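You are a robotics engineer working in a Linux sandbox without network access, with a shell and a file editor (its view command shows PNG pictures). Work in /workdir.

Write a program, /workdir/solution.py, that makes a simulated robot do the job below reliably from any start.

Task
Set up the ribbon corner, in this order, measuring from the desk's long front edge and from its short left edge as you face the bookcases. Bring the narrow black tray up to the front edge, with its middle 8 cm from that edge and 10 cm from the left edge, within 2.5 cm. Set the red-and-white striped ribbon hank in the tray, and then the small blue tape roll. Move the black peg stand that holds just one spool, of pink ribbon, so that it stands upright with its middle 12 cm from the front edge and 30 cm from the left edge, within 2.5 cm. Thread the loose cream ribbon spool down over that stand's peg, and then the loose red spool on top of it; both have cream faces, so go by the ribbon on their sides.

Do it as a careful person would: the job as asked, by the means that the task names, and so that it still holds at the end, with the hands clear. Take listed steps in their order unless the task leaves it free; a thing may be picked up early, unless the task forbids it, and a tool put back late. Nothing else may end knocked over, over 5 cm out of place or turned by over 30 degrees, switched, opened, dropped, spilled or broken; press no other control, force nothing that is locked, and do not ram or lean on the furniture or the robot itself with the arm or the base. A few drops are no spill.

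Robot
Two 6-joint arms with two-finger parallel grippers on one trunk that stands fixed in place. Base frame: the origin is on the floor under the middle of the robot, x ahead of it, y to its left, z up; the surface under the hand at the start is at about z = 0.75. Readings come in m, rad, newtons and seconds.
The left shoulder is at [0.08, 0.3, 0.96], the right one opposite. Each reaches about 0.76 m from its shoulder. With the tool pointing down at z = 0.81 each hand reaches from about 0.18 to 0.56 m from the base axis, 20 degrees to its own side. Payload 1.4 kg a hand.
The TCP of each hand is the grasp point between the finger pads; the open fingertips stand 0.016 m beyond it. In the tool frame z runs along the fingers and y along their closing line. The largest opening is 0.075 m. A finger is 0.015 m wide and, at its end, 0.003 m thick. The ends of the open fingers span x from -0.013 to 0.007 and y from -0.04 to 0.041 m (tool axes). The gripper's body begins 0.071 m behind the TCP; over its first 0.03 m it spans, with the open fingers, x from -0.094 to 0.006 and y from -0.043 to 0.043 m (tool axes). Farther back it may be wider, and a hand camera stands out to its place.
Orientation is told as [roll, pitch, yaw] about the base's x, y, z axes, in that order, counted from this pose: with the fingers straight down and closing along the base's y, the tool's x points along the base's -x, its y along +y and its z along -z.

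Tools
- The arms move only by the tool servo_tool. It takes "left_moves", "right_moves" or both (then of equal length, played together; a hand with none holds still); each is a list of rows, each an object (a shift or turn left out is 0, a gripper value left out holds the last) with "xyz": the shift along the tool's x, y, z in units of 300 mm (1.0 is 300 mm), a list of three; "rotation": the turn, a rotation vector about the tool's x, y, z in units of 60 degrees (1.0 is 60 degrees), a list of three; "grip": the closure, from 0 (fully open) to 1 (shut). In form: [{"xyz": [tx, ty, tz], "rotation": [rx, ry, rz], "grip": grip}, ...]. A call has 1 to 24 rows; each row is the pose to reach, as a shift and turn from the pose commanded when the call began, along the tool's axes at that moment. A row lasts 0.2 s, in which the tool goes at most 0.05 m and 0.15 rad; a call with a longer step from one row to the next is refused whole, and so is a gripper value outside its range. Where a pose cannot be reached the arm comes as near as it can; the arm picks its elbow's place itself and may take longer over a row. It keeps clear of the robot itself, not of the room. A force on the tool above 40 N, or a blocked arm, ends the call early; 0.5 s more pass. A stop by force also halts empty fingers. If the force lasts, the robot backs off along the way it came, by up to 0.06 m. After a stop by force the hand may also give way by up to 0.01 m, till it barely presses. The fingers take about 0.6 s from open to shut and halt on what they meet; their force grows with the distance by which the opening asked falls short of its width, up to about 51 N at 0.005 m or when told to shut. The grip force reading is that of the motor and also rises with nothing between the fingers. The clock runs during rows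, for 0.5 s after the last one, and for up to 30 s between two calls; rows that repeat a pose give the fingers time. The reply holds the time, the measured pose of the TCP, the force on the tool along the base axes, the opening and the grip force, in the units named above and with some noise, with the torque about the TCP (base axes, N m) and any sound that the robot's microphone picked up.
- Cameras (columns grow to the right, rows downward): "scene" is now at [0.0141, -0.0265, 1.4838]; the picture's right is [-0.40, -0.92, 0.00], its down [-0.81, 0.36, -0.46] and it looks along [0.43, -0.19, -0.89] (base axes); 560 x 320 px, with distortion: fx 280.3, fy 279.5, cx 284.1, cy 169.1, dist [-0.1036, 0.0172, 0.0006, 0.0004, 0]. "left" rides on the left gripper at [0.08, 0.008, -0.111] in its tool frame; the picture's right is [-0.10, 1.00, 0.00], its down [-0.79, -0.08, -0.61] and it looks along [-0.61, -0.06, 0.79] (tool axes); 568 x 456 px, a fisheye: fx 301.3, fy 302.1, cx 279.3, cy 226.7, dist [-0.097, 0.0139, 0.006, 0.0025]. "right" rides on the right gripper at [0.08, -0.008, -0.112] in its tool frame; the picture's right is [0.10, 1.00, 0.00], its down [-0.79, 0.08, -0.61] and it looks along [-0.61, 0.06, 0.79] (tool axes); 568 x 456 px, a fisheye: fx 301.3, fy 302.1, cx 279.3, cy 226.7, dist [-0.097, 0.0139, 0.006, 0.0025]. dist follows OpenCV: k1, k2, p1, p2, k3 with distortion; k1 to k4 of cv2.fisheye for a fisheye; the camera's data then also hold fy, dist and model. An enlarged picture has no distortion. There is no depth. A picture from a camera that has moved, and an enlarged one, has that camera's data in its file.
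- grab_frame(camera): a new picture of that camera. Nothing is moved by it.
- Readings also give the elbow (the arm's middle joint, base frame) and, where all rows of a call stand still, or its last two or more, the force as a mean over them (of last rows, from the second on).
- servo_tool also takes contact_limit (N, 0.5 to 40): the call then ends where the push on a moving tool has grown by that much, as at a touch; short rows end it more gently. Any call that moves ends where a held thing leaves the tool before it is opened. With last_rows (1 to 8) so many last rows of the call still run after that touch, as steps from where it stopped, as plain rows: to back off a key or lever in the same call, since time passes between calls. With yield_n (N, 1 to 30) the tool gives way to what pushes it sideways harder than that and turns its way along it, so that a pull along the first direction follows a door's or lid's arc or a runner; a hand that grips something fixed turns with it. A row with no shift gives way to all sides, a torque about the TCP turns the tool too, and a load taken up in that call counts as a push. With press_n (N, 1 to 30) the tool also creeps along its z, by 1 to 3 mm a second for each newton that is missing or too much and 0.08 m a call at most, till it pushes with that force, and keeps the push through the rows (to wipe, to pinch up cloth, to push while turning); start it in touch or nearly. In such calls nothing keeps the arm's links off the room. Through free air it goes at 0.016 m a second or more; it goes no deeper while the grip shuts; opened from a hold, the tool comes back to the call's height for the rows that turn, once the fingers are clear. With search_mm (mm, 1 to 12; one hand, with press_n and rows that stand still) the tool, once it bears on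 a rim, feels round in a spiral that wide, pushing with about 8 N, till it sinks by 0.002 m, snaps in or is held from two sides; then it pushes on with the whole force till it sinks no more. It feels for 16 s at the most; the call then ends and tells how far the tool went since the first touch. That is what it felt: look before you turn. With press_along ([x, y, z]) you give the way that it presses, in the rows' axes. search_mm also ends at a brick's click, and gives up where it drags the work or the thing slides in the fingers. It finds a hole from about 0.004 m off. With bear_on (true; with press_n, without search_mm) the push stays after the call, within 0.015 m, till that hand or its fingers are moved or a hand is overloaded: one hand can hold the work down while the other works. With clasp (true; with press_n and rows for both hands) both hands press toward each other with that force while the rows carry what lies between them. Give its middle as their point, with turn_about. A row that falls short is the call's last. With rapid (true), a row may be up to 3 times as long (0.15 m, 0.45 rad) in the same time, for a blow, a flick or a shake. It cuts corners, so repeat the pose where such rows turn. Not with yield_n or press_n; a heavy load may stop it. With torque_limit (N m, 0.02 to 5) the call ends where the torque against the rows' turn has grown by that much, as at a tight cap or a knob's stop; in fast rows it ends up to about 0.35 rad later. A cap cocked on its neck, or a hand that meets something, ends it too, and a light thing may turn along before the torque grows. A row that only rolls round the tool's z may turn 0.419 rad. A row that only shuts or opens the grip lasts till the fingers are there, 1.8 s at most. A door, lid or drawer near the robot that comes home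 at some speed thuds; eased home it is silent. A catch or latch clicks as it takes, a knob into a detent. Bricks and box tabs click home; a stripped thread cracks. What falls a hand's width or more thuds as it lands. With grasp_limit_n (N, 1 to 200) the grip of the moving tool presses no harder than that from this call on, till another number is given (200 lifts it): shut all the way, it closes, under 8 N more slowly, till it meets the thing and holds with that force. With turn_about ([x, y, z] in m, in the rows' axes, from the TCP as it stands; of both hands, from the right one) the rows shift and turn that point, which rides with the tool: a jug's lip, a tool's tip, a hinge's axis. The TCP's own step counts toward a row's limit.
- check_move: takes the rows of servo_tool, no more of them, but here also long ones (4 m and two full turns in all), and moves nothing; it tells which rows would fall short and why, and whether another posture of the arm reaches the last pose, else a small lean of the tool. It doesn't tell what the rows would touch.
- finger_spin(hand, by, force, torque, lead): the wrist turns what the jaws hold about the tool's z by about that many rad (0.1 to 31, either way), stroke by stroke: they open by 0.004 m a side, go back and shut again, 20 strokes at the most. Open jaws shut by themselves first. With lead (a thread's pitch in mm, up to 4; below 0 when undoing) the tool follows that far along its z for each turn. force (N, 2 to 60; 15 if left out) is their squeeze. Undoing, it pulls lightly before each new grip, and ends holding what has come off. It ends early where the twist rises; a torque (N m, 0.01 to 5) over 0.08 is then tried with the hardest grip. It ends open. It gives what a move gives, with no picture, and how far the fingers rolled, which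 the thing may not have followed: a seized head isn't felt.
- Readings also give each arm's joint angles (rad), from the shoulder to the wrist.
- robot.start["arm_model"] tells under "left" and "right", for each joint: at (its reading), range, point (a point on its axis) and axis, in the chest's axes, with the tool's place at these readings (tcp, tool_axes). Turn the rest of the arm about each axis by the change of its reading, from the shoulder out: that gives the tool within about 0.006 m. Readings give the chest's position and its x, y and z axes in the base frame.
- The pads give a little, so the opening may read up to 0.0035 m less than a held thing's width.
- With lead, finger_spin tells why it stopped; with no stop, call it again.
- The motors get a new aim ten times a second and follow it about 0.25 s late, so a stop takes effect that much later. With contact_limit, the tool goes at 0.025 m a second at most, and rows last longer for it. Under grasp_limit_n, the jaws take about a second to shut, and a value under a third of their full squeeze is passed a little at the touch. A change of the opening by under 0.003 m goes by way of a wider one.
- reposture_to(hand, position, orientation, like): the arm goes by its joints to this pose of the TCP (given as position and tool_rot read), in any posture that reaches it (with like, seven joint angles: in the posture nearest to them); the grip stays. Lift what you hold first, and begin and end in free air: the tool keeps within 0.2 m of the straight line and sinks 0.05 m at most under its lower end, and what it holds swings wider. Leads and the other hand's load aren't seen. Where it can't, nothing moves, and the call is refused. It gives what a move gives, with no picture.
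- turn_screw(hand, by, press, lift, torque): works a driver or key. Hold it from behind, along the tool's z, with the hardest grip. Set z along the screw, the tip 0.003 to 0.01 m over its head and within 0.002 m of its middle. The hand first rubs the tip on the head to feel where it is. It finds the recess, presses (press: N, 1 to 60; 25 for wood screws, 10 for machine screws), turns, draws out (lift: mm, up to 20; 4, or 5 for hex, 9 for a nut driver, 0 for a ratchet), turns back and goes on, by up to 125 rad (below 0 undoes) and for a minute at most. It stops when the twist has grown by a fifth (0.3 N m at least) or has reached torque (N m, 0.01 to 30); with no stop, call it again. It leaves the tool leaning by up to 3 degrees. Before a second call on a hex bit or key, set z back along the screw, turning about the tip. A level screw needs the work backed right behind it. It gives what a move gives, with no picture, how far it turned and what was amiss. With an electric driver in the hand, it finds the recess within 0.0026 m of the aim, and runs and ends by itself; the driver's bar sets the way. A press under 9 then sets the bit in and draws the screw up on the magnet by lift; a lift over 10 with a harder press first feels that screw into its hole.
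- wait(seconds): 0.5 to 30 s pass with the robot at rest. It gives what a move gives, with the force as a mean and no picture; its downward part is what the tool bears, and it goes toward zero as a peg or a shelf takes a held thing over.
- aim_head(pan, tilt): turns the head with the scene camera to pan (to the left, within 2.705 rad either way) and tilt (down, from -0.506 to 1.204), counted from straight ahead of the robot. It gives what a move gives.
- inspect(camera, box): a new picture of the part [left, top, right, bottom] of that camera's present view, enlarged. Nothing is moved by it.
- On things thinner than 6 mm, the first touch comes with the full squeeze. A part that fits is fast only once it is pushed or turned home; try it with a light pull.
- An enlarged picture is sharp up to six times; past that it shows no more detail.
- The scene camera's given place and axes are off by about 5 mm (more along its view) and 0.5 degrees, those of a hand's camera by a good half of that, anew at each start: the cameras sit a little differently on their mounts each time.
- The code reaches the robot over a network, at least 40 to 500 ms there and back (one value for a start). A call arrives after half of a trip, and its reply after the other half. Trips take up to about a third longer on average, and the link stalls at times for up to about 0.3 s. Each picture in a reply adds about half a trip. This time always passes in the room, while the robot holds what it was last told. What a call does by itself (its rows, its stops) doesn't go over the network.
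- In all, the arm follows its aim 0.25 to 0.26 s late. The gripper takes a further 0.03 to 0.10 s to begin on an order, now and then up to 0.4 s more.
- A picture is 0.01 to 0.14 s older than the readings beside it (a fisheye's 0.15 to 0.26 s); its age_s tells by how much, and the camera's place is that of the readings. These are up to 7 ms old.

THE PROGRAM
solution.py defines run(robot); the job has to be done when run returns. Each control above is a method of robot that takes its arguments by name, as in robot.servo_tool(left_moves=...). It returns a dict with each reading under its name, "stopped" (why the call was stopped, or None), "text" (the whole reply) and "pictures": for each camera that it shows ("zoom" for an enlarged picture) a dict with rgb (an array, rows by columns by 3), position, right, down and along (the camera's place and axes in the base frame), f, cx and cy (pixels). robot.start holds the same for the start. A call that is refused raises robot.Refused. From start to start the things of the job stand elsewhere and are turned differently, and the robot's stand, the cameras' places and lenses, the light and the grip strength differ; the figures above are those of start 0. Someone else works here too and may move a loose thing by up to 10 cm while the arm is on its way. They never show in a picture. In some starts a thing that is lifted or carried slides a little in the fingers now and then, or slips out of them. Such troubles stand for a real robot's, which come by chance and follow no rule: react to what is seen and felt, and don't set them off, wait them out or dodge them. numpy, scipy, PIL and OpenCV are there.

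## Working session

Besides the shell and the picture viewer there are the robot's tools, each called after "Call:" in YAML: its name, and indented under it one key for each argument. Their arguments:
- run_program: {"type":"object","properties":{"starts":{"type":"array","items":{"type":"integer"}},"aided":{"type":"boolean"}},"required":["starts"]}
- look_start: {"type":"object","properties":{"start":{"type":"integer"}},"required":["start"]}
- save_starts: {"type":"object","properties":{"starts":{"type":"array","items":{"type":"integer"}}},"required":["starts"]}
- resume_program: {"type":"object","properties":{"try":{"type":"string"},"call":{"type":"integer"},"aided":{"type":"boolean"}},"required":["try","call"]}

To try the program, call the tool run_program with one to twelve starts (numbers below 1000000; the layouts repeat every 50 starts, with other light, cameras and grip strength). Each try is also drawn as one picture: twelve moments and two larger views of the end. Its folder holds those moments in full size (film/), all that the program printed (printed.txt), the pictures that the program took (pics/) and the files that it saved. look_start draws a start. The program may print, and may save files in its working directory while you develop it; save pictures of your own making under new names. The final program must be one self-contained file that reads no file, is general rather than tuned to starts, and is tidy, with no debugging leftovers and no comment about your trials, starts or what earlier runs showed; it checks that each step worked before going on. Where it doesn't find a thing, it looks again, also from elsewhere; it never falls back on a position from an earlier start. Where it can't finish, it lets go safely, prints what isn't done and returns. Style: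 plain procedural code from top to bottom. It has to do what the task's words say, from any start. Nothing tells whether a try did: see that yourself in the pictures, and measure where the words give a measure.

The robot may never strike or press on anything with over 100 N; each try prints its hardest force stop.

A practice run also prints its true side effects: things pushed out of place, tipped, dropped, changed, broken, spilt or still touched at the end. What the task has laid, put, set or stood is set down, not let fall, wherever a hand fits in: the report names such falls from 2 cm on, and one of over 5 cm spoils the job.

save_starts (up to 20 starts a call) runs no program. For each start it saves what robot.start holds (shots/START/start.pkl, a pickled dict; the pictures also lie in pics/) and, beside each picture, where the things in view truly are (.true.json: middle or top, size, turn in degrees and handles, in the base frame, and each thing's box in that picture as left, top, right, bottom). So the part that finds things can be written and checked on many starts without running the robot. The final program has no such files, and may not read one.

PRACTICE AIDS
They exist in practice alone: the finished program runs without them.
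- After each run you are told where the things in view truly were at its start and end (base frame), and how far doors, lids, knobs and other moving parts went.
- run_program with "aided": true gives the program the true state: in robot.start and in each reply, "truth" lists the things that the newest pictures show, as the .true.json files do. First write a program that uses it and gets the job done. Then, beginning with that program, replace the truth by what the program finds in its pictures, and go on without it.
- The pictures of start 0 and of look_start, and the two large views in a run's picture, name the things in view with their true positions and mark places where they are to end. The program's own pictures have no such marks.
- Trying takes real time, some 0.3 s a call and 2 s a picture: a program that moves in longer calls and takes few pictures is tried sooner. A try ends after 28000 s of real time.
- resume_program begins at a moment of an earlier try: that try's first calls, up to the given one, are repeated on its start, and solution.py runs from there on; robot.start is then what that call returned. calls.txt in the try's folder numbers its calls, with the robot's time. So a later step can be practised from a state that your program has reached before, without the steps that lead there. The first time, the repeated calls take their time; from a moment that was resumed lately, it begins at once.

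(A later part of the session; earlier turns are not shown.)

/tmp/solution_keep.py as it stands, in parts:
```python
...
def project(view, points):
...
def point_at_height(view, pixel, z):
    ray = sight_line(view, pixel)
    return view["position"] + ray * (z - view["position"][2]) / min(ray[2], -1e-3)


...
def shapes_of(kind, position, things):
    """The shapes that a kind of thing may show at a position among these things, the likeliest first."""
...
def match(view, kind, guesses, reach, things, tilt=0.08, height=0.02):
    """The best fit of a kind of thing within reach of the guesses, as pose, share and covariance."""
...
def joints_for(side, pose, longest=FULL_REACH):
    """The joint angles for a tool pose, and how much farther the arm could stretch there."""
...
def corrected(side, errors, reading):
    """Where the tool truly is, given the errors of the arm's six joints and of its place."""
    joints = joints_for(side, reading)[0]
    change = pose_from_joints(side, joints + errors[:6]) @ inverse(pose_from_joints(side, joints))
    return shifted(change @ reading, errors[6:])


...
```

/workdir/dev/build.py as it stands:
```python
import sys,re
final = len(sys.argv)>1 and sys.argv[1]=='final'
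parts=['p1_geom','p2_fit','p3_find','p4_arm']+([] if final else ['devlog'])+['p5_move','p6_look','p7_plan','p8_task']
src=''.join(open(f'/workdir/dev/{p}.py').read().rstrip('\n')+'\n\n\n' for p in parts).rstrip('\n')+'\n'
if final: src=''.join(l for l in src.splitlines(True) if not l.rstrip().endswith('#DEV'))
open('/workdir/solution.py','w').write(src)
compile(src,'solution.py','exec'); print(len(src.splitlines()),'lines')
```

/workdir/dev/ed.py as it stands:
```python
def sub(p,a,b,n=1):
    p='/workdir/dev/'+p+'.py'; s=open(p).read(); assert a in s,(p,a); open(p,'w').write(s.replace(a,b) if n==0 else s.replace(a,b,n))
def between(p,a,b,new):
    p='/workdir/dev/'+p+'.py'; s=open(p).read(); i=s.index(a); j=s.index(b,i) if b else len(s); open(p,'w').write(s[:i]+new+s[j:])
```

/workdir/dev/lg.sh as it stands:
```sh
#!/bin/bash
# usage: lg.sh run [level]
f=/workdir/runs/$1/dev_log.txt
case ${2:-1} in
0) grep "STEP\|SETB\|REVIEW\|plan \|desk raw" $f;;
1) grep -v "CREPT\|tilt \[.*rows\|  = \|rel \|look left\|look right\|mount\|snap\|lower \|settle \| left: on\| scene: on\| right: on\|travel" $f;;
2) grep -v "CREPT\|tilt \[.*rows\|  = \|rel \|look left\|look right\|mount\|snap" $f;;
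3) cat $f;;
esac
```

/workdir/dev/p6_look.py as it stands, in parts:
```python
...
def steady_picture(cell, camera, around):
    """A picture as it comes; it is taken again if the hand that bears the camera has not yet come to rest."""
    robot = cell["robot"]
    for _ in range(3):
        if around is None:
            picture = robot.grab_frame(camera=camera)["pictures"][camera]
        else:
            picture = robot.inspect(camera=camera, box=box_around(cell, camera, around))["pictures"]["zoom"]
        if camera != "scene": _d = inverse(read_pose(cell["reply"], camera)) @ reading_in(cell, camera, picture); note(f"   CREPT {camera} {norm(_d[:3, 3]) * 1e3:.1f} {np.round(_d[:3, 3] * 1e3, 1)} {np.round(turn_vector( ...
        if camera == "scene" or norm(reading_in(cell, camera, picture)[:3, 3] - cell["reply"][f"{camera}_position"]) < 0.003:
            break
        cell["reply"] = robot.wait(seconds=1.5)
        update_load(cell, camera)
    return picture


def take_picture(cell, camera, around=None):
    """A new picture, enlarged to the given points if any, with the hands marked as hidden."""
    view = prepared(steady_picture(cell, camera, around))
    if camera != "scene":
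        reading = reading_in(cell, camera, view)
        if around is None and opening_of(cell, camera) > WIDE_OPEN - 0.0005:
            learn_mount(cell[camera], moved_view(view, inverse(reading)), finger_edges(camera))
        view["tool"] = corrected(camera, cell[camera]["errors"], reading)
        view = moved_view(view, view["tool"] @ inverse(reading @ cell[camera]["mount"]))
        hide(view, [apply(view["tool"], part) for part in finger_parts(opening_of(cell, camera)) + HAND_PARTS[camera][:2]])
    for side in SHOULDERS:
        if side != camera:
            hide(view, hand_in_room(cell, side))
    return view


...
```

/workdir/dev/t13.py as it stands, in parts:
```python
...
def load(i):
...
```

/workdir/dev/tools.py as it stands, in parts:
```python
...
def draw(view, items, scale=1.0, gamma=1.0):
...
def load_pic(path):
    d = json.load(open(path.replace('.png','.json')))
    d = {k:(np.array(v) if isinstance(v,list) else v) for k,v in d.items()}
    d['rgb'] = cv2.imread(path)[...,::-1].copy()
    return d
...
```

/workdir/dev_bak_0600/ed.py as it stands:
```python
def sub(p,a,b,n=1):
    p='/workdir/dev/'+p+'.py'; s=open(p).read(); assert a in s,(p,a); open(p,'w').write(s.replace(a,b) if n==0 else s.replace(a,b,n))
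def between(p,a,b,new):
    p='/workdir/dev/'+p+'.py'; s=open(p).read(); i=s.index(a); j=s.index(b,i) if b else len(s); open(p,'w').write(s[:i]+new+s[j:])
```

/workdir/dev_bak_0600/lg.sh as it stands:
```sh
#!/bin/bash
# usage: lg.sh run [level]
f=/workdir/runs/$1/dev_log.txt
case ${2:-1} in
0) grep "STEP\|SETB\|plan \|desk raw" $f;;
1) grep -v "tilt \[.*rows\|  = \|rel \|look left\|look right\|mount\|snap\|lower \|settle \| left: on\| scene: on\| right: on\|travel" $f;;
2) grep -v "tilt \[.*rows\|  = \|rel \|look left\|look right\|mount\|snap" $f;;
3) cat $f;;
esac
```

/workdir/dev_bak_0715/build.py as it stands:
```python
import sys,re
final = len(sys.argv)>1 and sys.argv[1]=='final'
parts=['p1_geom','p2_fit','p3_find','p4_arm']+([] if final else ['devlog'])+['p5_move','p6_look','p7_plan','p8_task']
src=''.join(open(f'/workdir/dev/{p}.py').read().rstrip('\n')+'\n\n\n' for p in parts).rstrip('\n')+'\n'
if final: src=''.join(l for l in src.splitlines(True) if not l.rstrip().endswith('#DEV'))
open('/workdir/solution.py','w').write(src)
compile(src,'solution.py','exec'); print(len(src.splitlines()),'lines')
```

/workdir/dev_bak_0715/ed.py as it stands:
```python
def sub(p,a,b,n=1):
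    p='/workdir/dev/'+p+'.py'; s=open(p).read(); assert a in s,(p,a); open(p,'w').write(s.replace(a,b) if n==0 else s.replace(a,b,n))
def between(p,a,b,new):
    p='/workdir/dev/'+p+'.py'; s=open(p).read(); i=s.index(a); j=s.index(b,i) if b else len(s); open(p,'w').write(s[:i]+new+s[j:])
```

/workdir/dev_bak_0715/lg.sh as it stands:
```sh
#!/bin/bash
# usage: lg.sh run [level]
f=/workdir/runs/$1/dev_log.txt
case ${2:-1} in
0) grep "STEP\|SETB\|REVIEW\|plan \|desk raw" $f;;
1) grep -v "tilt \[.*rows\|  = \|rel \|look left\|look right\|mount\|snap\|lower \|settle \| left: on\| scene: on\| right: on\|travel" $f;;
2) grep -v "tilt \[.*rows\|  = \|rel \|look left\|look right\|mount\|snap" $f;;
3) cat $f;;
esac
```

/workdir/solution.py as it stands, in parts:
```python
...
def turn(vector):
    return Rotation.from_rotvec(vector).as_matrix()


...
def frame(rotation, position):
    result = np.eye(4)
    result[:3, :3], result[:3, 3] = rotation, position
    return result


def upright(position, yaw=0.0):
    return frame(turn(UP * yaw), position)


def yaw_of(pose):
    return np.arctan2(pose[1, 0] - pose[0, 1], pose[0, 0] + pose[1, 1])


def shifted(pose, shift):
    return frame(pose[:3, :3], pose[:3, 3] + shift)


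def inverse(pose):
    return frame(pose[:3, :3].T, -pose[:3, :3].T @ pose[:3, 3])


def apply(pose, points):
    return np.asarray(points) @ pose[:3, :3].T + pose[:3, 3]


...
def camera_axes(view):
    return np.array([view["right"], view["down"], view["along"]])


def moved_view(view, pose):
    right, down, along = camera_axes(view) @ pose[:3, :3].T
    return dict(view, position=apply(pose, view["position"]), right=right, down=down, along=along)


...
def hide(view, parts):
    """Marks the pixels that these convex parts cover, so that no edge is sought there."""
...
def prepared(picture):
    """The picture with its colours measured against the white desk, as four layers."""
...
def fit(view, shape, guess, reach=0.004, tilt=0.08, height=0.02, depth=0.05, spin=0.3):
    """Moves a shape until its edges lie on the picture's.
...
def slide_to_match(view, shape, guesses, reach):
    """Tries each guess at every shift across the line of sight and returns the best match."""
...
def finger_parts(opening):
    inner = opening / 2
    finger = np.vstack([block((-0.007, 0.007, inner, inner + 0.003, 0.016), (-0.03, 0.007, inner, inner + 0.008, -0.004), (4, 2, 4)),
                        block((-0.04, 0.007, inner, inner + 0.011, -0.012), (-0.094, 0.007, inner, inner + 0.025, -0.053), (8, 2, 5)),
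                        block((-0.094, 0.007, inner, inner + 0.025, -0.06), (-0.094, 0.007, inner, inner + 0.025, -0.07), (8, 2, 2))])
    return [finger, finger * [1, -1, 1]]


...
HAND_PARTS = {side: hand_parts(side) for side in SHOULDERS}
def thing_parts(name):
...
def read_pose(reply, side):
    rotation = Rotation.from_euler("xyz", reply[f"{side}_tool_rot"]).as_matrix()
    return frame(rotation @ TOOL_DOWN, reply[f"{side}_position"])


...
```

View /workdir/view/a.png

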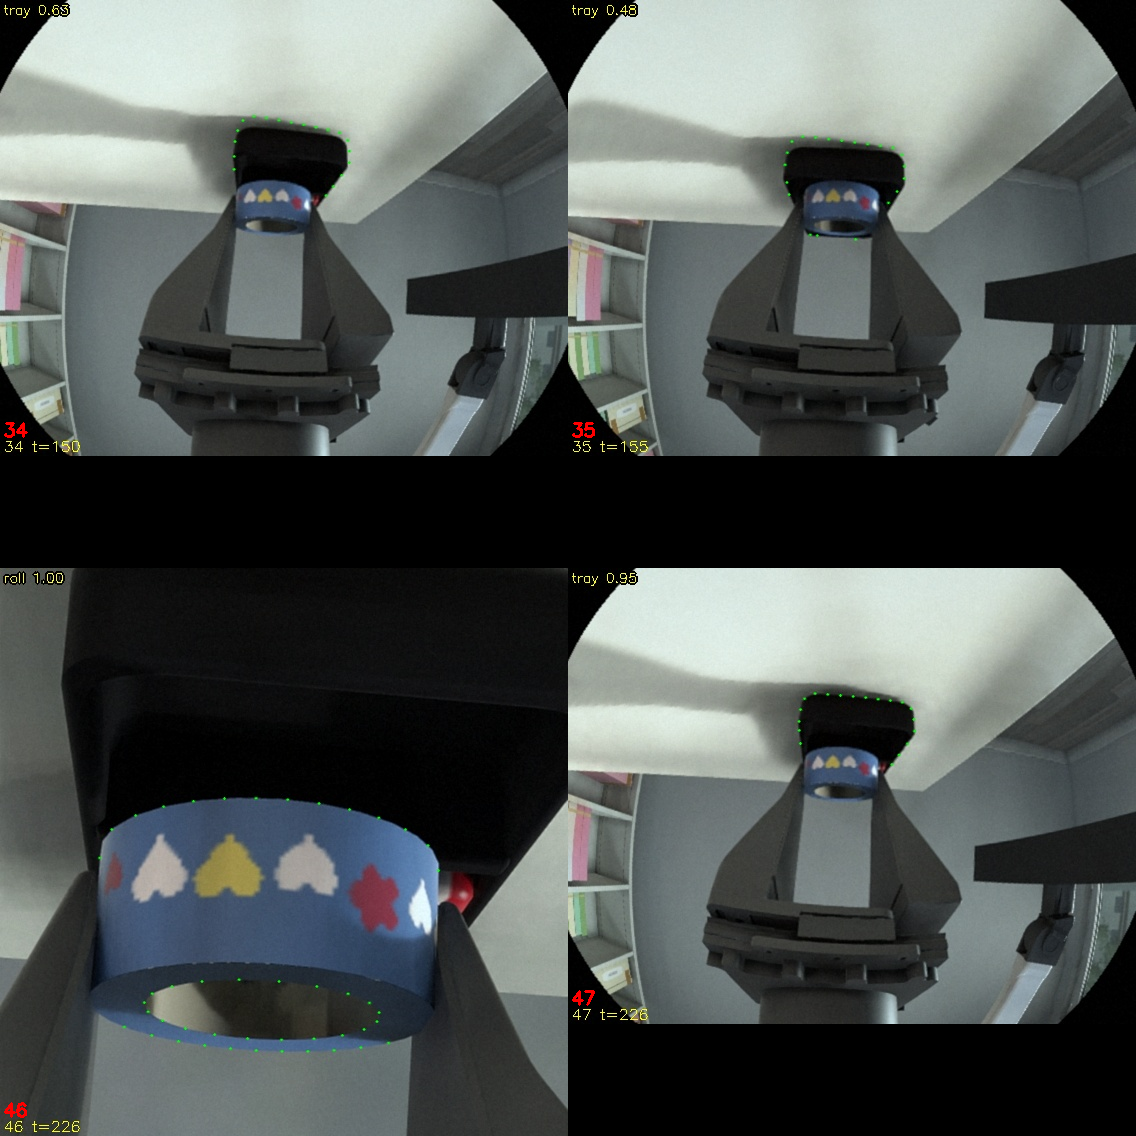

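```bash
cd /workdir; cat dev/p2_fit.py; sed -n 75,160p dev/p3_find.py
```

```text
# ---------------------------------------------------------------- shapes and their edges

DARK, RED, BLUE, CREAM = range(4)


def prepared(picture):
    """The picture with its colours measured against the white desk, as four layers."""
    view = dict(picture)
    rgb = cv2.GaussianBlur(picture["rgb"].astype(np.float32), (0, 0), 0.7)
    thinned = rgb[::4, ::4].reshape(-1, 3)
    light = thinned.mean(1)
    bright = thinned[light >= 0.6 * np.percentile(light, 90)]
    tint = bright / np.maximum(bright.mean(1, keepdims=True), 1.0)
    plain = norm(tint - np.median(tint, axis=0))
    view["white"] = np.maximum(np.median(bright[plain <= np.median(plain)], axis=0), 1.0)
    r, g, b = np.moveaxis(rgb / view["white"], -1, 0)
    view["light"] = ((r + g + b) / 3).astype(np.float32)
    view["layers"] = np.stack([1 - view["light"], r - g, b - r, r - (g + b) / 2], -1).astype(np.float32)
    view["burnt out"] = cv2.erode((rgb[..., :2].min(-1) > 249).astype(np.uint8), np.ones((5, 5), np.uint8))
    view["hidden"] = np.full(r.shape, view.get("model") == "fisheye", np.uint8)
    cv2.circle(view["hidden"], (int(view["cx"]), int(view["cy"])), int(0.95 * min(view["f"], 1000)), 0, -1)
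    return view


def edge_rows(points, outward, along, layer):
    """One row for each edge point: its place, the way out of the coloured side, the edge's run."""
    return np.column_stack([points, outward, along, np.full(len(points), layer)])


def silhouette(vertices, eye, spacing, layer):
    """The outline of a convex body as seen from the eye."""
    ahead = unit(vertices.mean(0) - eye)
    rays = (vertices - eye) @ turn_onto(UP, ahead)
    flat = rays[:, :2] / np.maximum(rays[:, 2:], 1e-3)
    loop = vertices[cv2.convexHull((flat * 1000).astype(np.float32), returnPoints=False).ravel()]
    runs = np.roll(loop, -1, axis=0) - loop
    lengths = norm(np.cross(runs, ahead))
    ends = np.cumsum(lengths)
    stations = np.arange(spacing / 2, ends[-1], spacing)
    which = np.searchsorted(ends, stations)
    points = loop[which] + runs[which] * (1 - (ends[which] - stations) / lengths[which])[:, None]
    return edge_rows(points, points - vertices.mean(0), unit(runs[which]), layer)


def circle_edges(radius, z, count, layer, sense=1.0):
    points = ring(radius, z, count)
    radial = points * [1, 1, 0] / radius
    return edge_rows(points, sense * radial, np.cross(UP, radial), layer)


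def tray_edges(eye):
    half = TRAY_SIZE / 2
    levels = [(-half[2], TRAY_UNDER), (0.3 * TRAY_UNDER - half[2], 0.3 * TRAY_UNDER), (TRAY_UNDER - half[2], 0.0),
              (half[2] - TRAY_LIP, 0.0), (half[2], TRAY_LIP)]
    body = [rounded_outline(half[0] - inset, half[1] - inset, TRAY_CORNER - inset, z) for z, inset in levels]
    return silhouette(np.vstack(body), eye, 0.003, DARK)


def roll_edges(eye):
    top = ROLL_HEIGHT / 2 * (1 if eye[2] > 0 else -1)
    body = np.vstack([ring(ROLL_RADIUS, top), ring(ROLL_RADIUS, -top)])
    return np.vstack([silhouette(body, eye, 0.0015, BLUE), circle_edges(ROLL_BORE, top, 40, BLUE, -1.0)])


def hank_edges(eye, slant=STRIPE_SLANT):
    core = HANK_SIZE / 2 - HANK_ROUNDING
    ball = np.vstack([ring(np.cos(a), np.sin(a), 16) for a in np.radians(np.arange(-75, 76, 30))])
    outline = silhouette(np.sign(ball) * core + ball * HANK_ROUNDING, eye, 0.001, RED)
    band = (outline[:, 0] - slant * outline[:, 1] - STRIPE_START) / STRIPE_WIDTH
    rows = [outline[(np.abs(band % 2 - 0.5) < 0.35) & (band > 0) | (band > 6.2)]]
    girth = [(y, s * HANK_SIZE[2] / 2, 0, s) for y in np.linspace(-core[1], core[1], 7) for s in (-1, 1)]
    girth += [(s * HANK_SIZE[1] / 2, z, s, 0) for z in np.linspace(-core[2], core[2], 3) for s in (-1, 1)]
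    y, z, normal_y, normal_z = np.array(girth).T
    normals = np.column_stack([0 * y, normal_y, normal_z])
    for index in range(7):
        points = np.column_stack([STRIPE_START + index * STRIPE_WIDTH + slant * y, y, z])
        outward = np.tile([1.0 if index % 2 else -1.0, 0, 0], (len(y), 1))
        along = unit(np.cross(normals, [1.0, -slant, 0]))
        seen = (np.sum(normals * unit(eye - points), 1) > 0.25) & (np.abs(points[:, 0]) < core[0] + 0.001)
        rows.append(edge_rows(points, outward, along, RED)[seen])
    return np.vstack(rows)


def spool_edges(eye):
    top = SPOOL_HEIGHT / 2 * (1 if eye[2] > 0 else -1)
    return np.vstack([circle_edges(SPOOL_RADIUS, top, 96, CREAM), circle_edges(SPOOL_BORE, top, 24, DARK)])


def whole_spool_edges(eye):
    under = circle_edges(SPOOL_RADIUS, -SPOOL_HEIGHT / 2 * np.sign(eye[2]), 96, CREAM)
    return np.vstack([spool_edges(eye), under[np.sum(under[:, 3:6] * unit(eye - under[:, :3]), 1) > -0.1]])


def bare_stand_edges(eye, threaded=0):
    """The foot's near edge, and the peg above the pink spool and those threaded on top of it."""
    across = unit(np.cross(UP, eye))
    heights = np.linspace(0.045 + threaded * SPOOL_HEIGHT, STAND_HEIGHT - 0.004, 24)
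    rows = [edge_rows(heights[:, None] * UP + s * PEG_RADIUS * across, np.tile(s * across, (24, 1)),
                      np.tile(UP, (24, 1)), DARK) for s in (-1, 1)]
    tip, foot = circle_edges(PEG_RADIUS, STAND_HEIGHT, 24, DARK), circle_edges(SPOOL_RADIUS, 0.0, 72, DARK)
    beyond = -1.0 if eye[2] > STAND_HEIGHT else 1.0
    return np.vstack(rows + [tip[beyond * (tip[:, 3:6] @ unit(eye * [1, 1, 0])) > 0.3],
                             foot[np.sum(foot[:, 3:6] * unit(eye - foot[:, :3]), 1) > 0.2]])


def stand_edges(eye):
    return np.vstack([bare_stand_edges(eye), circle_edges(SPOOL_RADIUS, STACK_BASE, 72, CREAM)])


def finger_edges(side):
    """The outline of the wide open fingers and of the gripper's body, as the hand's own camera sees it."""
    outer = np.array([[6.0, 41.0, 13.0], [6.0, 44.5, -8.0], [6.0, 47.0, -16.0], [6.0, 60.5, -48.0]]) / 1000
    inner = np.array([[-7.1, 38.2, 16.0], [-19.3, 38.2, 2.0], [-48.2, 40.1, -30.0]]) / 1000
    body = np.array([[4.0, 0.0, -73.1], [4.0, 14.0 if side == "right" else -14.0, -73.1]]) / 1000
    lines = [(body, UP)] + [(line * [1, s, 1], out) for s in (-1, 1) for line, out in ((outer, [0, s, 0]), (inner, [-1, 0, 0]))]
    return np.vstack([edge_rows(np.linspace(a, b, 12, endpoint=False), np.tile(out, (12, 1)), np.tile(unit(b - a), (12, 1)), DARK)
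                      for line, out in lines for a, b in zip(line, line[1:])])


def upper_part(shape):
    """What shows of a shape that lies in the tray."""
    def edges(eye):
        rows = shape(eye)
        return rows[rows[:, 2] > 0.002]
    return edges


# ---------------------------------------------------------------- fitting a shape to a picture

def edges_in_view(view, shape, pose):
    """The shape's visible edge points: places, pixels, outward normals in the picture, layers."""
    rows = shape(apply(inverse(pose), view["position"]))
    points = apply(pose, rows[:, :3])
    pixels = project(view, points)
    outward = project(view, points + 1e-4 * unit(rows[:, 3:6]) @ pose[:3, :3].T) - pixels
    along = unit(project(view, points + 1e-4 * rows[:, 6:9] @ pose[:3, :3].T) - pixels)
    normals = along[:, ::-1] * [1, -1]
    normals *= np.sign(np.sum(normals * outward, 1, keepdims=True))
    seen = in_picture(view, pixels)
    index = np.round(pixels[seen]).astype(int)
    seen[seen] = view["hidden"][index[:, 1], index[:, 0]] == 0
    return points[seen], pixels[seen], normals[seen], rows[seen, 9].astype(int)


def edge_strength(fall, layers):
    """How well a fall in the four layers suits each point's kind of edge; 1 is a clear edge."""
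    kind = layers.reshape((-1,) + (1,) * (fall.ndim - 2))
    faint = np.hypot(fall[..., DARK] / 0.012, fall[..., CREAM] / 0.006)
    return np.select([kind == DARK, kind == RED, kind == BLUE],
                     [fall[..., DARK] / 0.04, fall[..., RED] / 0.035, fall[..., BLUE] / 0.025], faint)


def measure_edges(view, pixels, normals, layers, reach):
    """For each edge point the distance to the picture's edge along its normal, and that edge's strength."""
    steps = np.arange(-np.ceil(reach) - 1.5, np.ceil(reach) + 1.6, 0.5)
    along = normals[:, ::-1] * [1, -1]
    spots = pixels[:, None] + steps[None, :, None] * normals[:, None]
    profile = np.mean([sample(view["layers"], spots + s * along[:, None]) for s in (-1.0, 0.0, 1.0)], axis=0)
    strength = edge_strength((profile[:, :-4] - profile[:, 4:]) / 2, layers)
    steps = steps[3:-3]
    middle = strength[:, 1:-1]
    peaks = np.where((middle >= strength[:, :-2]) & (middle > strength[:, 2:]), np.maximum(middle, 0), 0)
    best = np.argmax(np.sqrt(peaks) * np.exp(-0.7 * (steps / reach) ** 2), axis=1)
    rows = np.arange(len(best))
    before, peak, after = (strength[rows, best + k] for k in range(3))
    fine = np.clip(0.5 * (before - after) / np.minimum(before - 2 * peak + after, -1e-6), -1, 1)
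    return steps[best] + 0.5 * fine, peaks[rows, best]


def pixels_per_metre(view, point):
    across = unit(np.cross(point - view["position"], view["down"]))
    return norm(project(view, point + 1e-3 * across) - project(view, point)) / 1e-3


def fit(view, shape, guess, reach=0.004, tilt=0.08, height=0.02, depth=0.05, spin=0.3):
    """Moves a shape until its edges lie on the picture's.

    Tilt, height, depth and spin say how far it may stray from the guess. Returns the pose, the share
    of the shape's edges that the picture confirms, and the pose's covariance (turn, then shift).
    """
    pose = guess
    scale = pixels_per_metre(view, guess[:3, 3])
    ray = unit(guess[:3, 3] - view["position"])
    prior = np.diag([tilt, tilt, spin, 0.1, 0.1, height]) ** 2
    prior = np.linalg.inv(prior)
    prior[3:, 3:] += np.outer(ray, ray) / depth ** 2
    share, covariance = 0.0, np.linalg.inv(prior)
    for span in np.maximum(reach * scale * np.array([1, 1, 0.7, 0.5, 0.3, 0.2, 0.1, 0.1]), 2.0):
        points, pixels, normals, layers = edges_in_view(view, shape, pose)
        if len(points) < 12:
            return pose, 0.0, covariance
        gap, strength = measure_edges(view, pixels, normals, layers, span)
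        trust = np.clip(strength - 0.3, 0, 1)
        lever = points - pose[:3, 3]
        motions = [np.cross(axis, lever) for axis in np.eye(3)] + list(np.eye(3))
        slopes = np.column_stack([np.sum((project(view, points + 1e-5 * m) - pixels) * normals, 1) / 1e-5
                                  for m in motions])
        strayed = np.concatenate([turn_vector(pose[:3, :3] @ guess[:3, :3].T), pose[:3, 3] - guess[:3, 3]])
        step = np.zeros(6)
        for width in np.geomspace(span, max(0.2 * span, 0.5), 5):
            weight = trust / (1 + ((gap - slopes @ step) / width) ** 2) ** 2
            covariance = np.linalg.inv(slopes.T @ (slopes * weight[:, None]) + prior)
            step = covariance @ (slopes.T @ (weight * gap) - prior @ strayed)
        pose = frame(turn(step[:3]) @ pose[:3, :3], pose[:3, 3] + step[3:])
        close = np.abs(gap - slopes @ step) < max(0.7, 0.00035 * scale)
        legible = sample(view["burnt out"], pixels).ravel() == 0
        share = np.sum(close & (strength > 0.6) & legible) / max(np.sum(legible), 0.6 * len(points))
    return pose, share, covariance


def slide_to_match(view, shape, guesses, reach):
    """Tries each guess at every shift across the line of sight and returns the best match."""
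    centre = guesses[0][:3, 3]
    scale = pixels_per_metre(view, centre)
    shrink = min(1.0, 1000.0 / scale)
    small = cv2.resize(view["layers"], None, fx=shrink, fy=shrink, interpolation=cv2.INTER_AREA)
    small = cv2.GaussianBlur(small, (0, 0), 0.8)
    span = int(reach * scale * shrink) + 1
    falls = [np.pad(-np.gradient(small, axis=axis), ((span, span + 1), (span, span + 1), (0, 0))) for axis in (1, 0)]
    best_score, best = -1.0, guesses[0]
    for guess in guesses:
        _, pixels, normals, layers = edges_in_view(view, shape, guess)
        if len(pixels) < 12:
            continue
        corners = np.round((pixels + 0.5) * shrink - 0.5).astype(int)
        score = np.zeros((2 * span + 1, 2 * span + 1), np.float32)
        for (u, v), normal, layer in zip(corners, normals, layers):
            window = (slice(v, v + 2 * span + 1), slice(u, u + 2 * span + 1))
            fall = normal[0] * falls[0][window] + normal[1] * falls[1][window]
            score += np.tanh(np.maximum(edge_strength(fall[None], layer[None])[0], 0) / 2) * (0.4 if layer == CREAM else 1)
        score /= len(pixels)
        if score.max() > best_score:
            shift = (np.array(np.unravel_index(np.argmax(score), score.shape))[::-1] - span) / shrink
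            ray = sight_line(view, project(view, guess[:3, 3]) + shift)
            before = guess[:3, 3] - view["position"]
            best_score, best = score.max(), frame(guess[:3, :3], view["position"] + ray * norm(before))
    return best


    if kind in ("tray", "hank", "roll"):
        scores = cv2.GaussianBlur(scores.reshape(len(xs), len(ys)), (0, 0), 5 if kind == "tray" else 1.5).ravel()
    yaws = {"tray": [np.arange(-90, 90, 7.5)], "hank": [np.arange(0, 180, 12), np.arange(180, 360, 12)]}.get(kind, [[0]])
    found = []
    for _ in range(8 if kind == "spool" else 4):
        spot = spots[np.argmax(scores)]
        if scores.max() < 0.02:
            break
        scores[norm(spots - spot) < (0.06 if kind == "tray" else 0.03)] = 0
        reach = 0.045 if kind == "tray" else 0.014
        results = [match(view, kind, [upright(spot, yaw) for yaw in np.radians(group)], reach, things, tilt, height)
                   for group in yaws]
        pose, share, _ = max(results, key=lambda result: result[1])
        if share > GOOD_SHARE[kind] and all(norm(pose[:3, 3] - rival[:3, 3]) > 0.02 for _, rival in found):
            found.append((share, pose))
    return [pose for _, pose in sorted(found, key=lambda result: -result[0])]


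def ribbon_redness(view, pose):
    """How red the side of a spool is against its face, or None if the side doesn't show."""
    eye = apply(inverse(pose), view["position"])
    top = SPOOL_HEIGHT / 2 * np.sign(eye[2])
    side = np.vstack([ring(RIBBON_RADIUS, z * top) for z in (-0.6, -0.3, 0.0, 0.3)])
    crossing = side + (eye - side) * ((top - side[:, 2]) / (eye[2] - side[:, 2]))[:, None]
    facing = np.sum(unit(side * [1, 1, 0]) * (eye - side), 1) > 0
    pixels = project(view, apply(pose, side[facing & (norm(crossing[:, :2]) > SPOOL_RADIUS + 0.0015)]))
    if len(pixels) < 10 or not in_picture(view, pixels).all():
        return None
    rgb = view["rgb"].astype(np.float32)
    ribbon = np.median(sample(rgb, pixels), axis=0) + 1
    face = np.median(sample(rgb, project(view, apply(pose, ring(0.02, top)))), axis=0) + 1
    return np.log(ribbon[0] / ribbon[1]) - np.log(face[0] / face[1])


def top_view(view, image, origin, xs, ys):
    """The picture laid out on the desk's plane, over a grid in the origin's frame, and where it shows."""
    grid = np.stack([*np.meshgrid(xs, ys, indexing="ij"), np.zeros((len(xs), len(ys)))], -1)
    pixels = project(view, apply(origin, grid))
    return sample(image, pixels), in_picture(view, pixels) & (sample(view["hidden"], pixels) == 0)


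def sharp_lines(strip, shown):
    """How sharply the colour changes from row to row of a top view; soft shadows count little."""
    strip = cv2.blur(strip, (9, 1))
    bend = norm(3 * (strip[8:-4] - strip[4:-8]) - (strip[12:] - strip[:-12])) * shown[12:] * shown[:-12]
    return np.pad(bend, ((6, 6), (0, 0)))


def find_desk(view):
    """The desk's frame: origin at the front left corner, x away from the front edge, y to the left."""
    colours = cv2.GaussianBlur(np.log(view["rgb"] + np.float32(8)), (0, 0), 0.6)
    best, origin = 0.0, None
    xs, ys = np.arange(0.36, 0.7, 0.005), np.arange(0.05, 0.5, 0.001)
    for angle in np.radians(np.arange(-10, 10.1, 0.25)):
        strip, shown = top_view(view, colours, upright(DESK_Z * UP, angle), xs, ys)
        scores = np.percentile(sharp_lines(strip.swapaxes(0, 1), shown.T), 35, axis=1)
        if scores.max() > max(best, 0.08):
            best, origin = scores.max(), upright(DESK_Z * UP, angle) @ upright([0, ys[np.argmax(scores)], 0])
    if origin is None:
        return None
    xs = np.arange(0.08, 0.56, 0.001)
    strip, shown = top_view(view, colours, origin, xs, np.arange(-0.009, 0.0095, 0.001))
    left_edge = np.minimum(sharp_lines(strip.swapaxes(0, 1), shown.T).max(0), 0.5 * best)
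    lines = np.zeros(len(xs))
    for angle in np.radians(np.arange(-1, 1.1, 0.25)):
        strip, shown = top_view(view, colours, origin @ upright([0, 0, 0], angle), xs, np.arange(-0.42, -0.01, 0.005))
        lines = np.maximum(lines, np.percentile(sharp_lines(strip, shown), 35, axis=1))
    # Floor boards and patches of sun run like the front edge too: it is the innermost line that ends the left one.
    for row in range(len(xs) - 41, 45, -1):
        if lines[row] > 0.06 and lines[row] == lines[row - 4:row + 5].max():
            if lines[row] > 0.25 or left_edge[row - 45:row - 15].mean() < 0.6 * left_edge[row:row + 40].mean():
                return origin @ upright([xs[row], 0, 0])
    return None


def find_parcels(view, desk):
    """How far each centimetre of the desk lies from the tall pink parcels."""
    xs, ys = np.arange(0.0, 0.9, 0.01), -np.arange(0.0, 0.9, 0.01)
    layers, shown = top_view(view, view["layers"] / np.maximum(view["light"], 0.1)[..., None], desk, xs, ys)
    pink = shown & (layers[..., DARK] < 2.0) & (layers[..., RED] > 0.14) & (layers[..., RED] + layers[..., BLUE] > -0.06)
    pink = cv2.morphologyEx(pink.astype(np.uint8), cv2.MORPH_OPEN, np.ones((5, 5), np.uint8))
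    _, patches, sizes, _ = cv2.connectedComponentsWithStats(pink)
    pink[sizes[patches, cv2.CC_STAT_AREA] < 90] = 0
    return 0.01 * cv2.distanceTransform(1 - pink, cv2.DIST_L2, 5) - 0.025
```

```bash
cd /workdir; cat dev/tools.py; ls runs/036_start38/pics | head -5; ls runs/036_start38/pics | wc -l; grep -n "150\.\|154\." runs/036_start38/calls.txt | cut -c1-150
```

```text
import pickle, glob, json, time, sys
def draw(view, items, scale=1.0, gamma=1.0):
    im = view['rgb'][...,::-1].copy()
    if gamma != 1: im = (255*(im/255.)**gamma).astype(np.uint8)
    im = cv2.resize(im, None, fx=scale, fy=scale, interpolation=cv2.INTER_CUBIC)
    for shape, pose, *col in items:
        pts, px, n, l = edges_in_view(view, shape, pose)
        for u in px:
            cv2.circle(im, tuple(np.round(((u+0.5)*scale-0.5)*16).astype(int)), 16, col[0] if col else (0,255,0), -1, cv2.LINE_AA, 4)
    return im
def sheet(ims, cols, size=None, name='view/a.png'):
    if size: ims = [cv2.resize(i, (size, int(size*i.shape[0]/i.shape[1])), interpolation=cv2.INTER_AREA) for i in ims]
    h = max(i.shape[0] for i in ims); w = max(i.shape[1] for i in ims)
    out = np.zeros((h*((len(ims)+cols-1)//cols), w*cols, 3), np.uint8)
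    for k, i in enumerate(ims): out[k//cols*h:k//cols*h+i.shape[0], k%cols*w:k%cols*w+i.shape[1]] = i
    cv2.imwrite(name, out)
def label(im, text, y=14):
    cv2.putText(im, text, (3,y), cv2.FONT_HERSHEY_SIMPLEX, 0.5, (0,0,0), 3, cv2.LINE_AA)
    cv2.putText(im, text, (3,y), cv2.FONT_HERSHEY_SIMPLEX, 0.5, (0,255,255), 1, cv2.LINE_AA)
    return im
def load_pic(path):
    d = json.load(open(path.replace('.png','.json')))
    d = {k:(np.array(v) if isinstance(v,list) else v) for k,v in d.items()}
    d['rgb'] = cv2.imread(path)[...,::-1].copy()
    return d
np.set_printoptions(precision=4, suppress=True, linewidth=170)
def world_shape(things, centre):
    items=[]
    for t in things:
        if 'centre' not in t: continue
        c=np.array(t['centre'],float); y=np.radians(t.get('yaw',0))
        if t['name']=='ribbon tray': items.append((tray_edges,upright([*c[:2],0.75825],y)))
        if t['name']=='washi tape roll': items.append((roll_edges,upright([*c[:2],0.7579])))
        if t['name']=='striped ribbon hank': items.append((hank_edges,upright([*c[:2],0.7575],y)))
        if t['name']=='ribbon spool' and c[2]<0.765: items.append((spool_edges,upright([*c[:2],0.7615])))
        if t['name']=='tall ribbon stand': items.append((stand_edges,upright([*c[:2],0.75])))
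    def shape(eye):
        out=[]
        for s,p in items:
            p=shifted(p,-centre); r=s(apply(inverse(p),eye)).copy()
            r[:,:3]=apply(p,r[:,:3]); r[:,3:6]=r[:,3:6]@p[:3,:3].T; r[:,6:9]=r[:,6:9]@p[:3,:3].T
            out.append(r)
        return np.vstack(out)
    return shape,items
def fk_chain(m,q):
    Tm=np.eye(4); pts=[]; axs=[]
    for i in range(7):
        a=np.array(m['axis'][i]); p=np.array(m['point'][i])+[0,0,0.96]
        pts.append(apply(Tm,p)); axs.append(Tm[:3,:3]@a)
        Rr=turn(a*(q[i]-m['at'][i])); Tm=Tm@frame(Rr,p-Rr@p)
    return np.array(pts),np.array(axs),Tm@frame(np.array(m['tool_axes']).T,np.array(m['tcp'])+[0,0,0.96])

def plot(series, w=700, h=170, title='', xs=None, dots=False):
    im=np.full((h,w,3),255,np.uint8); series=[np.asarray(s,float) for s in series]
    lo=min(np.nanmin(s) for s in series); hi=max(np.nanmax(s) for s in series); hi+=1e-9
    cols=[(200,0,0),(0,0,200),(0,150,0),(150,0,150),(0,120,150),(0,0,0)]
    Y=lambda v:int(h-8-(v-lo)/(hi-lo)*(h-22))
    if lo<0<hi: cv2.line(im,(0,Y(0)),(w,Y(0)),(200,200,200),1)
    for k,s in enumerate(series):
        x=np.arange(len(s)) if xs is None else np.asarray(xs[k],float)
        x0,x1=(0,len(s)-1) if xs is None else (min(np.min(a) for a in xs),max(np.max(a) for a in xs))
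        P=[(int(8+(a-x0)/(x1-x0+1e-12)*(w-16)),Y(v)) for a,v in zip(x,s) if np.isfinite(v)]
        if not dots: cv2.polylines(im,[np.array(P)],False,cols[k%6],1,cv2.LINE_AA)
        for p in P: cv2.circle(im,p,2,cols[k%6],-1)
    cv2.putText(im,f'{title} [{lo:.3g},{hi:.3g}]'+('' if xs is None else f' x[{x0:.3g},{x1:.3g}]'),(3,12),0,0.45,(0,0,0),1,cv2.LINE_AA); cv2.rectangle(im,(0,0),(w-1,h-1),(0,0,0))
    return im
000_left.json
000_left.png
000_right.json
000_right.png
000_scene.json
232
132:132 150.3 s servo_tool
133:133 150.4 s inspect
134:134 150.6 s grab_frame
138:138 154.7 s servo_tool
139:139 154.8 s grab_frame
```

```bash
cd /workdir; ls runs/036_start38/pics | sed -n '75,100p' | tr '\n' ' '; cat > dev/t34.py <<'E'
import os,sys
os.chdir('/tmp'); exec(open('/workdir/solution.py').read()); os.chdir('/workdir'); exec(open('dev/tools.py').read())
def note(t): pass
st=pickle.load(open('shots/38/start.pkl','rb'))
lens=moved_view(st['pictures']['right'],inverse(read_pose(st,'right')))
def view_of(f):
    v=prepared(load_pic(f))
    r=frame(camera_axes(v).T,v['position'])@inverse(frame(camera_axes(lens).T,lens['position']))
    mount=frame(np.eye(3),[-0.006,-0.0025,0])
    v=moved_view(v,r@inverse(r@mount)); v['tool']=r
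    hide(v,[apply(r,p) for p in finger_parts(0.035)+HAND_PARTS['right'][:2]])
    roll=upright(apply(r,[0.0037,0.0004,0.0075])); hide(v,[apply(roll,p) for p in thing_parts('roll')])
    return v,r
def match2(view,kind,guesses,reach,things,tilt=0.08,height=0.02):
    guess=slide_to_match(view,tray_edges,guesses,reach)
    rs=[fit(view,tray_edges,shifted(guess,n*view['down']),min(reach,0.006),tilt,height,spin=0.3) for n in (0,0.004,-0.004)]
    return max(rs,key=lambda r:r[1]-0.6*abs(yaw_of(r[0]@inverse(guess))))
rng=np.random.default_rng(0)
for f in sys.argv[1:]:
    v,r=view_of(f)
    g=upright(apply(r,[-0.0138,0.0039,0.0592]))
    rs=[match2(v,'tray',[shifted(g,rng.normal(0,0.01,3))],0.02,{}) for _ in range(10)]
    best=max(rs,key=lambda x:x[1]); print(f,round(best[1],2),np.round(apply(inverse(r),best[0][:3,3])*1e3,1))
    for m in (match,match2):
        rng=np.random.default_rng(1); t0=time.time()
        print(m.__name__,np.round([m(v,'tray',[frame(turn(rng.normal(0,0.03,3))@best[0][:3,:3],best[0][:3,3]+rng.normal(0,0.005,3))],0.02,{})[1] for _ in range(24)],2),round(time.time()-t0,1))
E
python3 dev/t34.py runs/036_start38/pics/134_right.png runs/036_start38/pics/139_right.png
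```

```text
136_right.json 136_right.png 139_right.json 139_right.png 148_zoom.json 148_zoom.png 152_zoom.json 152_zoom.png 156_zoom.json 156_zoom.png 157_right.json 157_right.png 163_right.json 163_right.png 164_right.json 164_right.png 182_zoom.json 182_zoom.png 185_right.json 185_right.png 187_right.json 187_right.png 189_right.json 189_right.png 193_right.json 193_right.png runs/036_start38/pics/134_right.png 0.3 [-10.3   1.7 149.3]
match [0.3  0.32 0.33 0.32 0.28 0.33 0.27 0.32 0.33 0.27 0.3  0.29 0.32 0.26 0.32 0.31 0.32 0.29 0.32 0.32 0.2  0.32 0.32 0.32] 0.7
match2 [0.3  0.32 0.33 0.32 0.32 0.33 0.32 0.32 0.33 0.32 0.3  0.29 0.32 0.32 0.33 0.31 0.32 0.29 0.32 0.32 0.2  0.32 0.32 0.32] 1.2
runs/036_start38/pics/139_right.png 0.35 [-25.2  -1.2  61.4]
match [0.28 0.23 0.22 0.22 0.29 0.46 0.3  0.27 0.28 0.31 0.28 0.24 0.32 0.31 0.2  0.31 0.25 0.3  0.29 0.29 0.39 0.23 0.34 0.28] 0.4
match2 [0.3  0.24 0.39 0.25 0.29 0.46 0.3  0.31 0.28 0.31 0.34 0.31 0.32 0.31 0.25 0.44 0.43 0.31 0.45 0.39 0.39 0.25 0.34 0.41] 0.9
```

```bash
cd /workdir; cat runs/036_start38/pics/134_right.json; python3 - <<'E'
import sys
sys.argv=['x']
exec(open('/workdir/dev/t34.py').read())
v,r=view_of('runs/036_start38/pics/134_right.png'); print(r, v.get('model'))
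g=upright(apply(r,[-0.0138,0.0039,0.0592]))
im=draw(v,[(tray_edges,g)]); im[v['hidden']>0]//=2
cv2.imwrite('view/a.png',im)
E
```

```text
{"position": [0.4671, -0.0518, 0.8627], "right": [-0.7558, 0.6525, -0.0559], "down": [0.13, 0.2331, 0.9638], "along": [0.6418, 0.7211, -0.2609], "f": 301.3, "cx": 279.3, "cy": 226.7, "fy": 302.1, "dist": [-0.097, 0.0139, 0.006, 0.0025], "model": "fisheye", "age_s": 0.177}[[-0.5674 -0.7035  0.4281  0.5557]
 [-0.5579  0.7107  0.4286  0.0462]
 [-0.6059  0.0044 -0.7955  0.8222]
 [ 0.      0.      0.      1.    ]] fisheye
```

View /workdir/view/a.png

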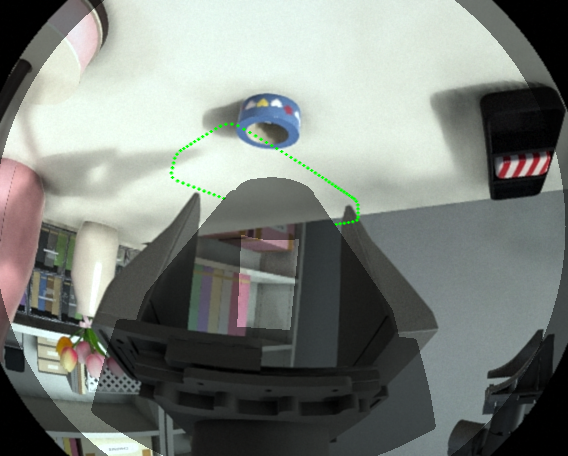

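```bash
cd /workdir; python3 dev/t34.py runs/036_start38/pics/157_right.png runs/036_start38/pics/163_right.png
```

```text
runs/036_start38/pics/157_right.png 0.95 [-15.8   5.3  62. ]
match [0.95 0.95 0.95 0.61 0.95 0.95 0.95 0.95 0.95 0.67 0.95 0.95 0.95 0.95 0.95 0.95 0.95 0.95 0.95 0.95 0.95 0.95 0.95 0.95] 0.4
match2 [0.95 0.95 0.95 0.95 0.95 0.95 0.95 0.95 0.95 0.95 0.95 0.95 0.95 0.95 0.95 0.95 0.95 0.95 0.95 0.95 0.95 0.95 0.95 0.95] 0.8
runs/036_start38/pics/163_right.png 1.0 [-21.5   1.9  50.8]
match [1.   1.   1.   0.53 1.   0.5  1.   1.   1.   1.   1.   0.4  1.   1.   1.   1.   1.   0.97 0.5  1.   1.   0.97 0.97 1.  ] 0.4
match2 [1. 1. 1. 1. 1. 1. 1. 1. 1. 1. 1. 1. 1. 1. 1. 1. 1. 1. 1. 1. 1. 1. 1. 1.] 0.8
```

```bash
cd /workdir; python3 - <<'E'
exec(open('dev/ed.py').read())
between('p3_find','def match(','def likeness','''def match(view, kind, guesses, reach, things, tilt=0.08, height=0.02):
    """The best fit of a kind of thing within reach of the guesses, as pose, share and covariance.

    The black tray is fitted from three sides, as the edge of its shadow may pass for its own.
    """
    results = []
    for rank, shape in enumerate(shapes_of(kind, guesses[0][:3, 3], things)):
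        slid = slide_to_match(view, shape, guesses, reach)
        for nudge in (0.0, 0.004, -0.004) if kind == "tray" else (0.0,):
            guess = shifted(slid, nudge * view["down"])
            if height < 0.01:
                guess = frame(guess[:3, :3], point_at_height(view, project(view, guess[:3, 3]), guesses[0][2, 3]))
            result = fit(view, shape, guess, min(reach, 0.006), 0.001 if kind == "hank" else tilt, height,
                         spin=0.3 if kind in ("tray", "hank") else 0.001)
            results.append((result[1] - 0.15 * rank - 0.6 * abs(yaw_of(result[0] @ inverse(guess))), result))
    return max(results, key=lambda result: result[0])[1]


''')
E
dev/lg.sh 036_start32 2 | awk '$1>72 && $1<125' | cut -c1-200; grep -l "left the tool\|not well between\|not seen between" runs/*/dev_log.txt | while read f; do echo $f; grep -B4 "SETBACK.*\(left the tool\|not well between\|not seen between\)" $f | grep -v "CREPT\|snap" | cut -c1-150; done 2>/dev/null | tail -80
```

```text
  76.9   settle left n=2 miss=[-0.8 -0.8  0.2] twist=0.2
  76.9   over rim: miss [-0.3  0.5 -0.9]
  76.9   lower left off=[-0.  -0.5  9.1] F=[6.5, -2.1, -1.3]
  78.7   lower left off=[-0.3 -0.7  6.9] F=[4.8, -1.0, 0.8]
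  80.0   lower left off=[-1.7  0.8  2.4] F=[-6.4, 1.3, 0.4]
  81.2   lower left off=[0.8 0.  0.8] F=[1.2, -0.1, 1.5]
  81.2   lower left off=[0.8 0.  4.3] F=[1.2, -0.1, 1.5]
  82.5   lower left off=[ 0.2 -0.8  3.2] F=[-4.5, 2.2, 0.4]
  83.7   lower left off=[ 0.1  0.  -1.4] F=[-5.5, 1.9, 1.3]
  83.7   settle left n=0 miss=[-0.1 -0.   0.4] twist=0.5
  83.7   at grip: seen=True miss [ 0.3  1.2 -0.6]
  86.7   shut: 0.0021 force 35.4
  88.4    in hand tray: [ 0.4  0.  -0.1] rot [0.  0.2 0. ] at [  5.7 -65.6  15.3]
  88.4  travel left to [ 0.305  0.211  0.794 -0.004  0.263  0.   ] z=0.809 stops=2 cost=0.30
  91.8 SETBACK the left hand was stopped: stopped in row 1 (left hand): the held thing left the tool; the commanded pose is now the measured one
  97.8  travel left to [ 0.33  0.43  0.92 -0.   -0.    0.  ] z=0.920 stops=2 cost=0.34
 103.9 REVIEW agreed=True went wrong=True []
 103.9 STEP tray
 103.9  plan tray: cost 0.29 left pick [ 0.539  0.104  0.77  -1.6    0.489  0.   ] place [ 0.304  0.146  0.77  -1.575  0.489  0.   ] width 0.0557
 103.9  travel left to [ 0.539  0.104  0.824 -1.6    0.489  0.   ] z=0.919 stops=2 cost=0.41
 118.9   settle left n=1 miss=[1.  0.1 1. ] twist=0.2
 118.9   over rim: miss [-0.6  0.9 -1. ]
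 118.9   lower left off=[-0.9  0.1  8.9] F=[-1.5, 0.7, 0.6]
 120.7   lower left off=[-1.5 -1.3  2.9] F=[5.0, -1.1, 1.0]
 122.0   lower left off=[0.8 0.1 1.5] F=[1.6, -0.8, 0.7]
 123.2   lower left off=[-0.6  0.4 -2. ] F=[1.6, -0.7, 1.9]
 123.2   lower left off=[-0.6  0.4  5.5] F=[1.6, -0.7, 1.9]
 124.5   lower left off=[ 1.4 -0.6  4.5] F=[-9.7, 1.4, 1.5]
runs/024_start21/dev_log.txt
 523.6   shut: 0.0659 force 31.1
 525.0    in hand cream spool: [-1.1  0.  -0.5] rot [ 0.  -0.3  0. ] at [-3.   0.3 10.4]
 525.0  travel right to [ 0.451 -0.092  0.934 -1.571 -0.355  0.   ] z=0.934 stops=2 cost=0.15
 527.1 SETBACK the right hand was stopped: stopped in row 7 (right hand): the held thing left the tool; the commanded pose is now the measured one
runs/028_start86/dev_log.txt
 212.8   shut: 0.0652 force 34.6
 214.2    in hand cream spool: [-0.5  0.  -0.1] rot [ 0.  -0.1  0. ] at [-2.4  0.1  8. ]
 214.2  travel right to [ 0.44  -0.05   0.932 -1.309 -0.352  0.   ] z=0.932 stops=2 cost=0.19
 217.0 SETBACK the right hand was stopped: stopped in row 9 (right hand): the held thing left the tool; the commanded pose is now the measured one
runs/034_start17/dev_log.txt
 336.5    in hand red spool: [-1.7  0.  -0. ] rot [ 0.  -0.1  0. ] at [-5.2  0.1  9.9]
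 336.5  travel right to [ 0.445 -0.106  0.935 -1.571 -0.355  0.   ] z=0.935 stops=2 cost=0.14
 339.6 SETBACK the right hand was stopped: stopped in row 9 (right hand): the held thing left the tool; the commanded pose is now the measured one
runs/035_start26/dev_log.txt
 227.5    in hand cream spool: [ 0.1  0.  -0.4] rot [-0.  -0.3  0. ] at [-2.   0.  10.2]
 227.5  travel right to [ 0.39  -0.003  0.934 -1.047 -0.286  0.   ] z=0.934 stops=2 cost=0.17
 230.3 SETBACK the right hand was stopped: stopped in row 9 (right hand): the held thing left the tool; the commanded pose is now the measured one
runs/036_start32/dev_log.txt
  88.4    in hand tray: [ 0.4  0.  -0.1] rot [0.  0.2 0. ] at [  5.7 -65.6  15.3]
  88.4  travel left to [ 0.305  0.211  0.794 -0.004  0.263  0.   ] z=0.809 stops=2 cost=0.30
  91.8 SETBACK the left hand was stopped: stopped in row 1 (left hand): the held thing left the tool; the commanded pose is now the measured one
```

```bash
cd /workdir; python3 - <<'E'
exec(open('dev/ed.py').read())
sub('p6_look','''        view["tool"] = corrected(camera, cell[camera]["errors"], reading)
''','''        view["tool"] = corrected(camera, cell[camera]["errors"], frame(reading[:3, :3], cell["reply"][f"{camera}_position"]))
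''')
s=open('dev/p6_look.py').read()
import re
line=[l for l in s.splitlines(True) if 'CREPT' in l][0]
sub('p6_look',line,'')
sub('p6_look','''        cell["reply"] = robot.wait(seconds=1.5)
''','''        note(f"CREPT {camera} elbow {np.degrees(joints_for(camera, read_pose(cell['reply'], camera))[0][2]):.0f}")  #DEV
        cell["reply"] = robot.wait(seconds=1.5)
''')
E
sed -n 10,60p dev/p6_look.py; python3 dev/build.py
```

```text
def box_around(cell, camera, points):
    """The part of a camera's view that shows these points."""
    lens = cell["scene lens"] if camera == "scene" else moved_view(cell[camera]["lens"], tool_pose(cell, camera))
    size = np.array(lens["rgb"].shape[1::-1])
    pixels = np.clip(project(lens, points), 0, size)
    form = size / size[1] if camera == "scene" else np.ones(2)
    half = form * np.clip(np.max(np.ptp(pixels, axis=0) / form) / 2 + 4, size[1] / 12, size[1] / 2 - 1)
    middle = np.clip((pixels.min(0) + pixels.max(0)) / 2, half, size - half)
    return [int(value) for value in (*(middle - half), *(middle + half))]


def reading_in(cell, side, picture):
    """What the tool's readings were when its camera took this picture."""
    lens = cell[side]["lens"]
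    return frame(camera_axes(picture).T, picture["position"]) @ inverse(frame(camera_axes(lens).T, lens["position"]))


def steady_picture(cell, camera, around):
    """A picture as it comes; it is taken again if the hand that bears the camera has not yet come to rest."""
    robot = cell["robot"]
    for _ in range(3):
        if around is None:
            picture = robot.grab_frame(camera=camera)["pictures"][camera]
        else:
            picture = robot.inspect(camera=camera, box=box_around(cell, camera, around))["pictures"]["zoom"]
        if camera == "scene" or norm(reading_in(cell, camera, picture)[:3, 3] - cell["reply"][f"{camera}_position"]) < 0.003:
            break
        note(f"CREPT {camera} elbow {np.degrees(joints_for(camera, read_pose(cell['reply'], camera))[0][2]):.0f}")  #DEV
        cell["reply"] = robot.wait(seconds=1.5)
        update_load(cell, camera)
    return picture


def take_picture(cell, camera, around=None):
    """A new picture, enlarged to the given points if any, with the hands marked as hidden."""
    view = prepared(steady_picture(cell, camera, around))
    if camera != "scene":
        reading = reading_in(cell, camera, view)
        if around is None and opening_of(cell, camera) > WIDE_OPEN - 0.0005:
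            learn_mount(cell[camera], moved_view(view, inverse(reading)), finger_edges(camera))
        view["tool"] = corrected(camera, cell[camera]["errors"], frame(reading[:3, :3], cell["reply"][f"{camera}_position"]))
        view = moved_view(view, view["tool"] @ inverse(reading @ cell[camera]["mount"]))
        hide(view, [apply(view["tool"], part) for part in finger_parts(opening_of(cell, camera)) + HAND_PARTS[camera][:2]])
    for side in SHOULDERS:
        if side != camera:
            hide(view, hand_in_room(cell, side))
    return view


def surroundings(cell, name):
1774 lines
```

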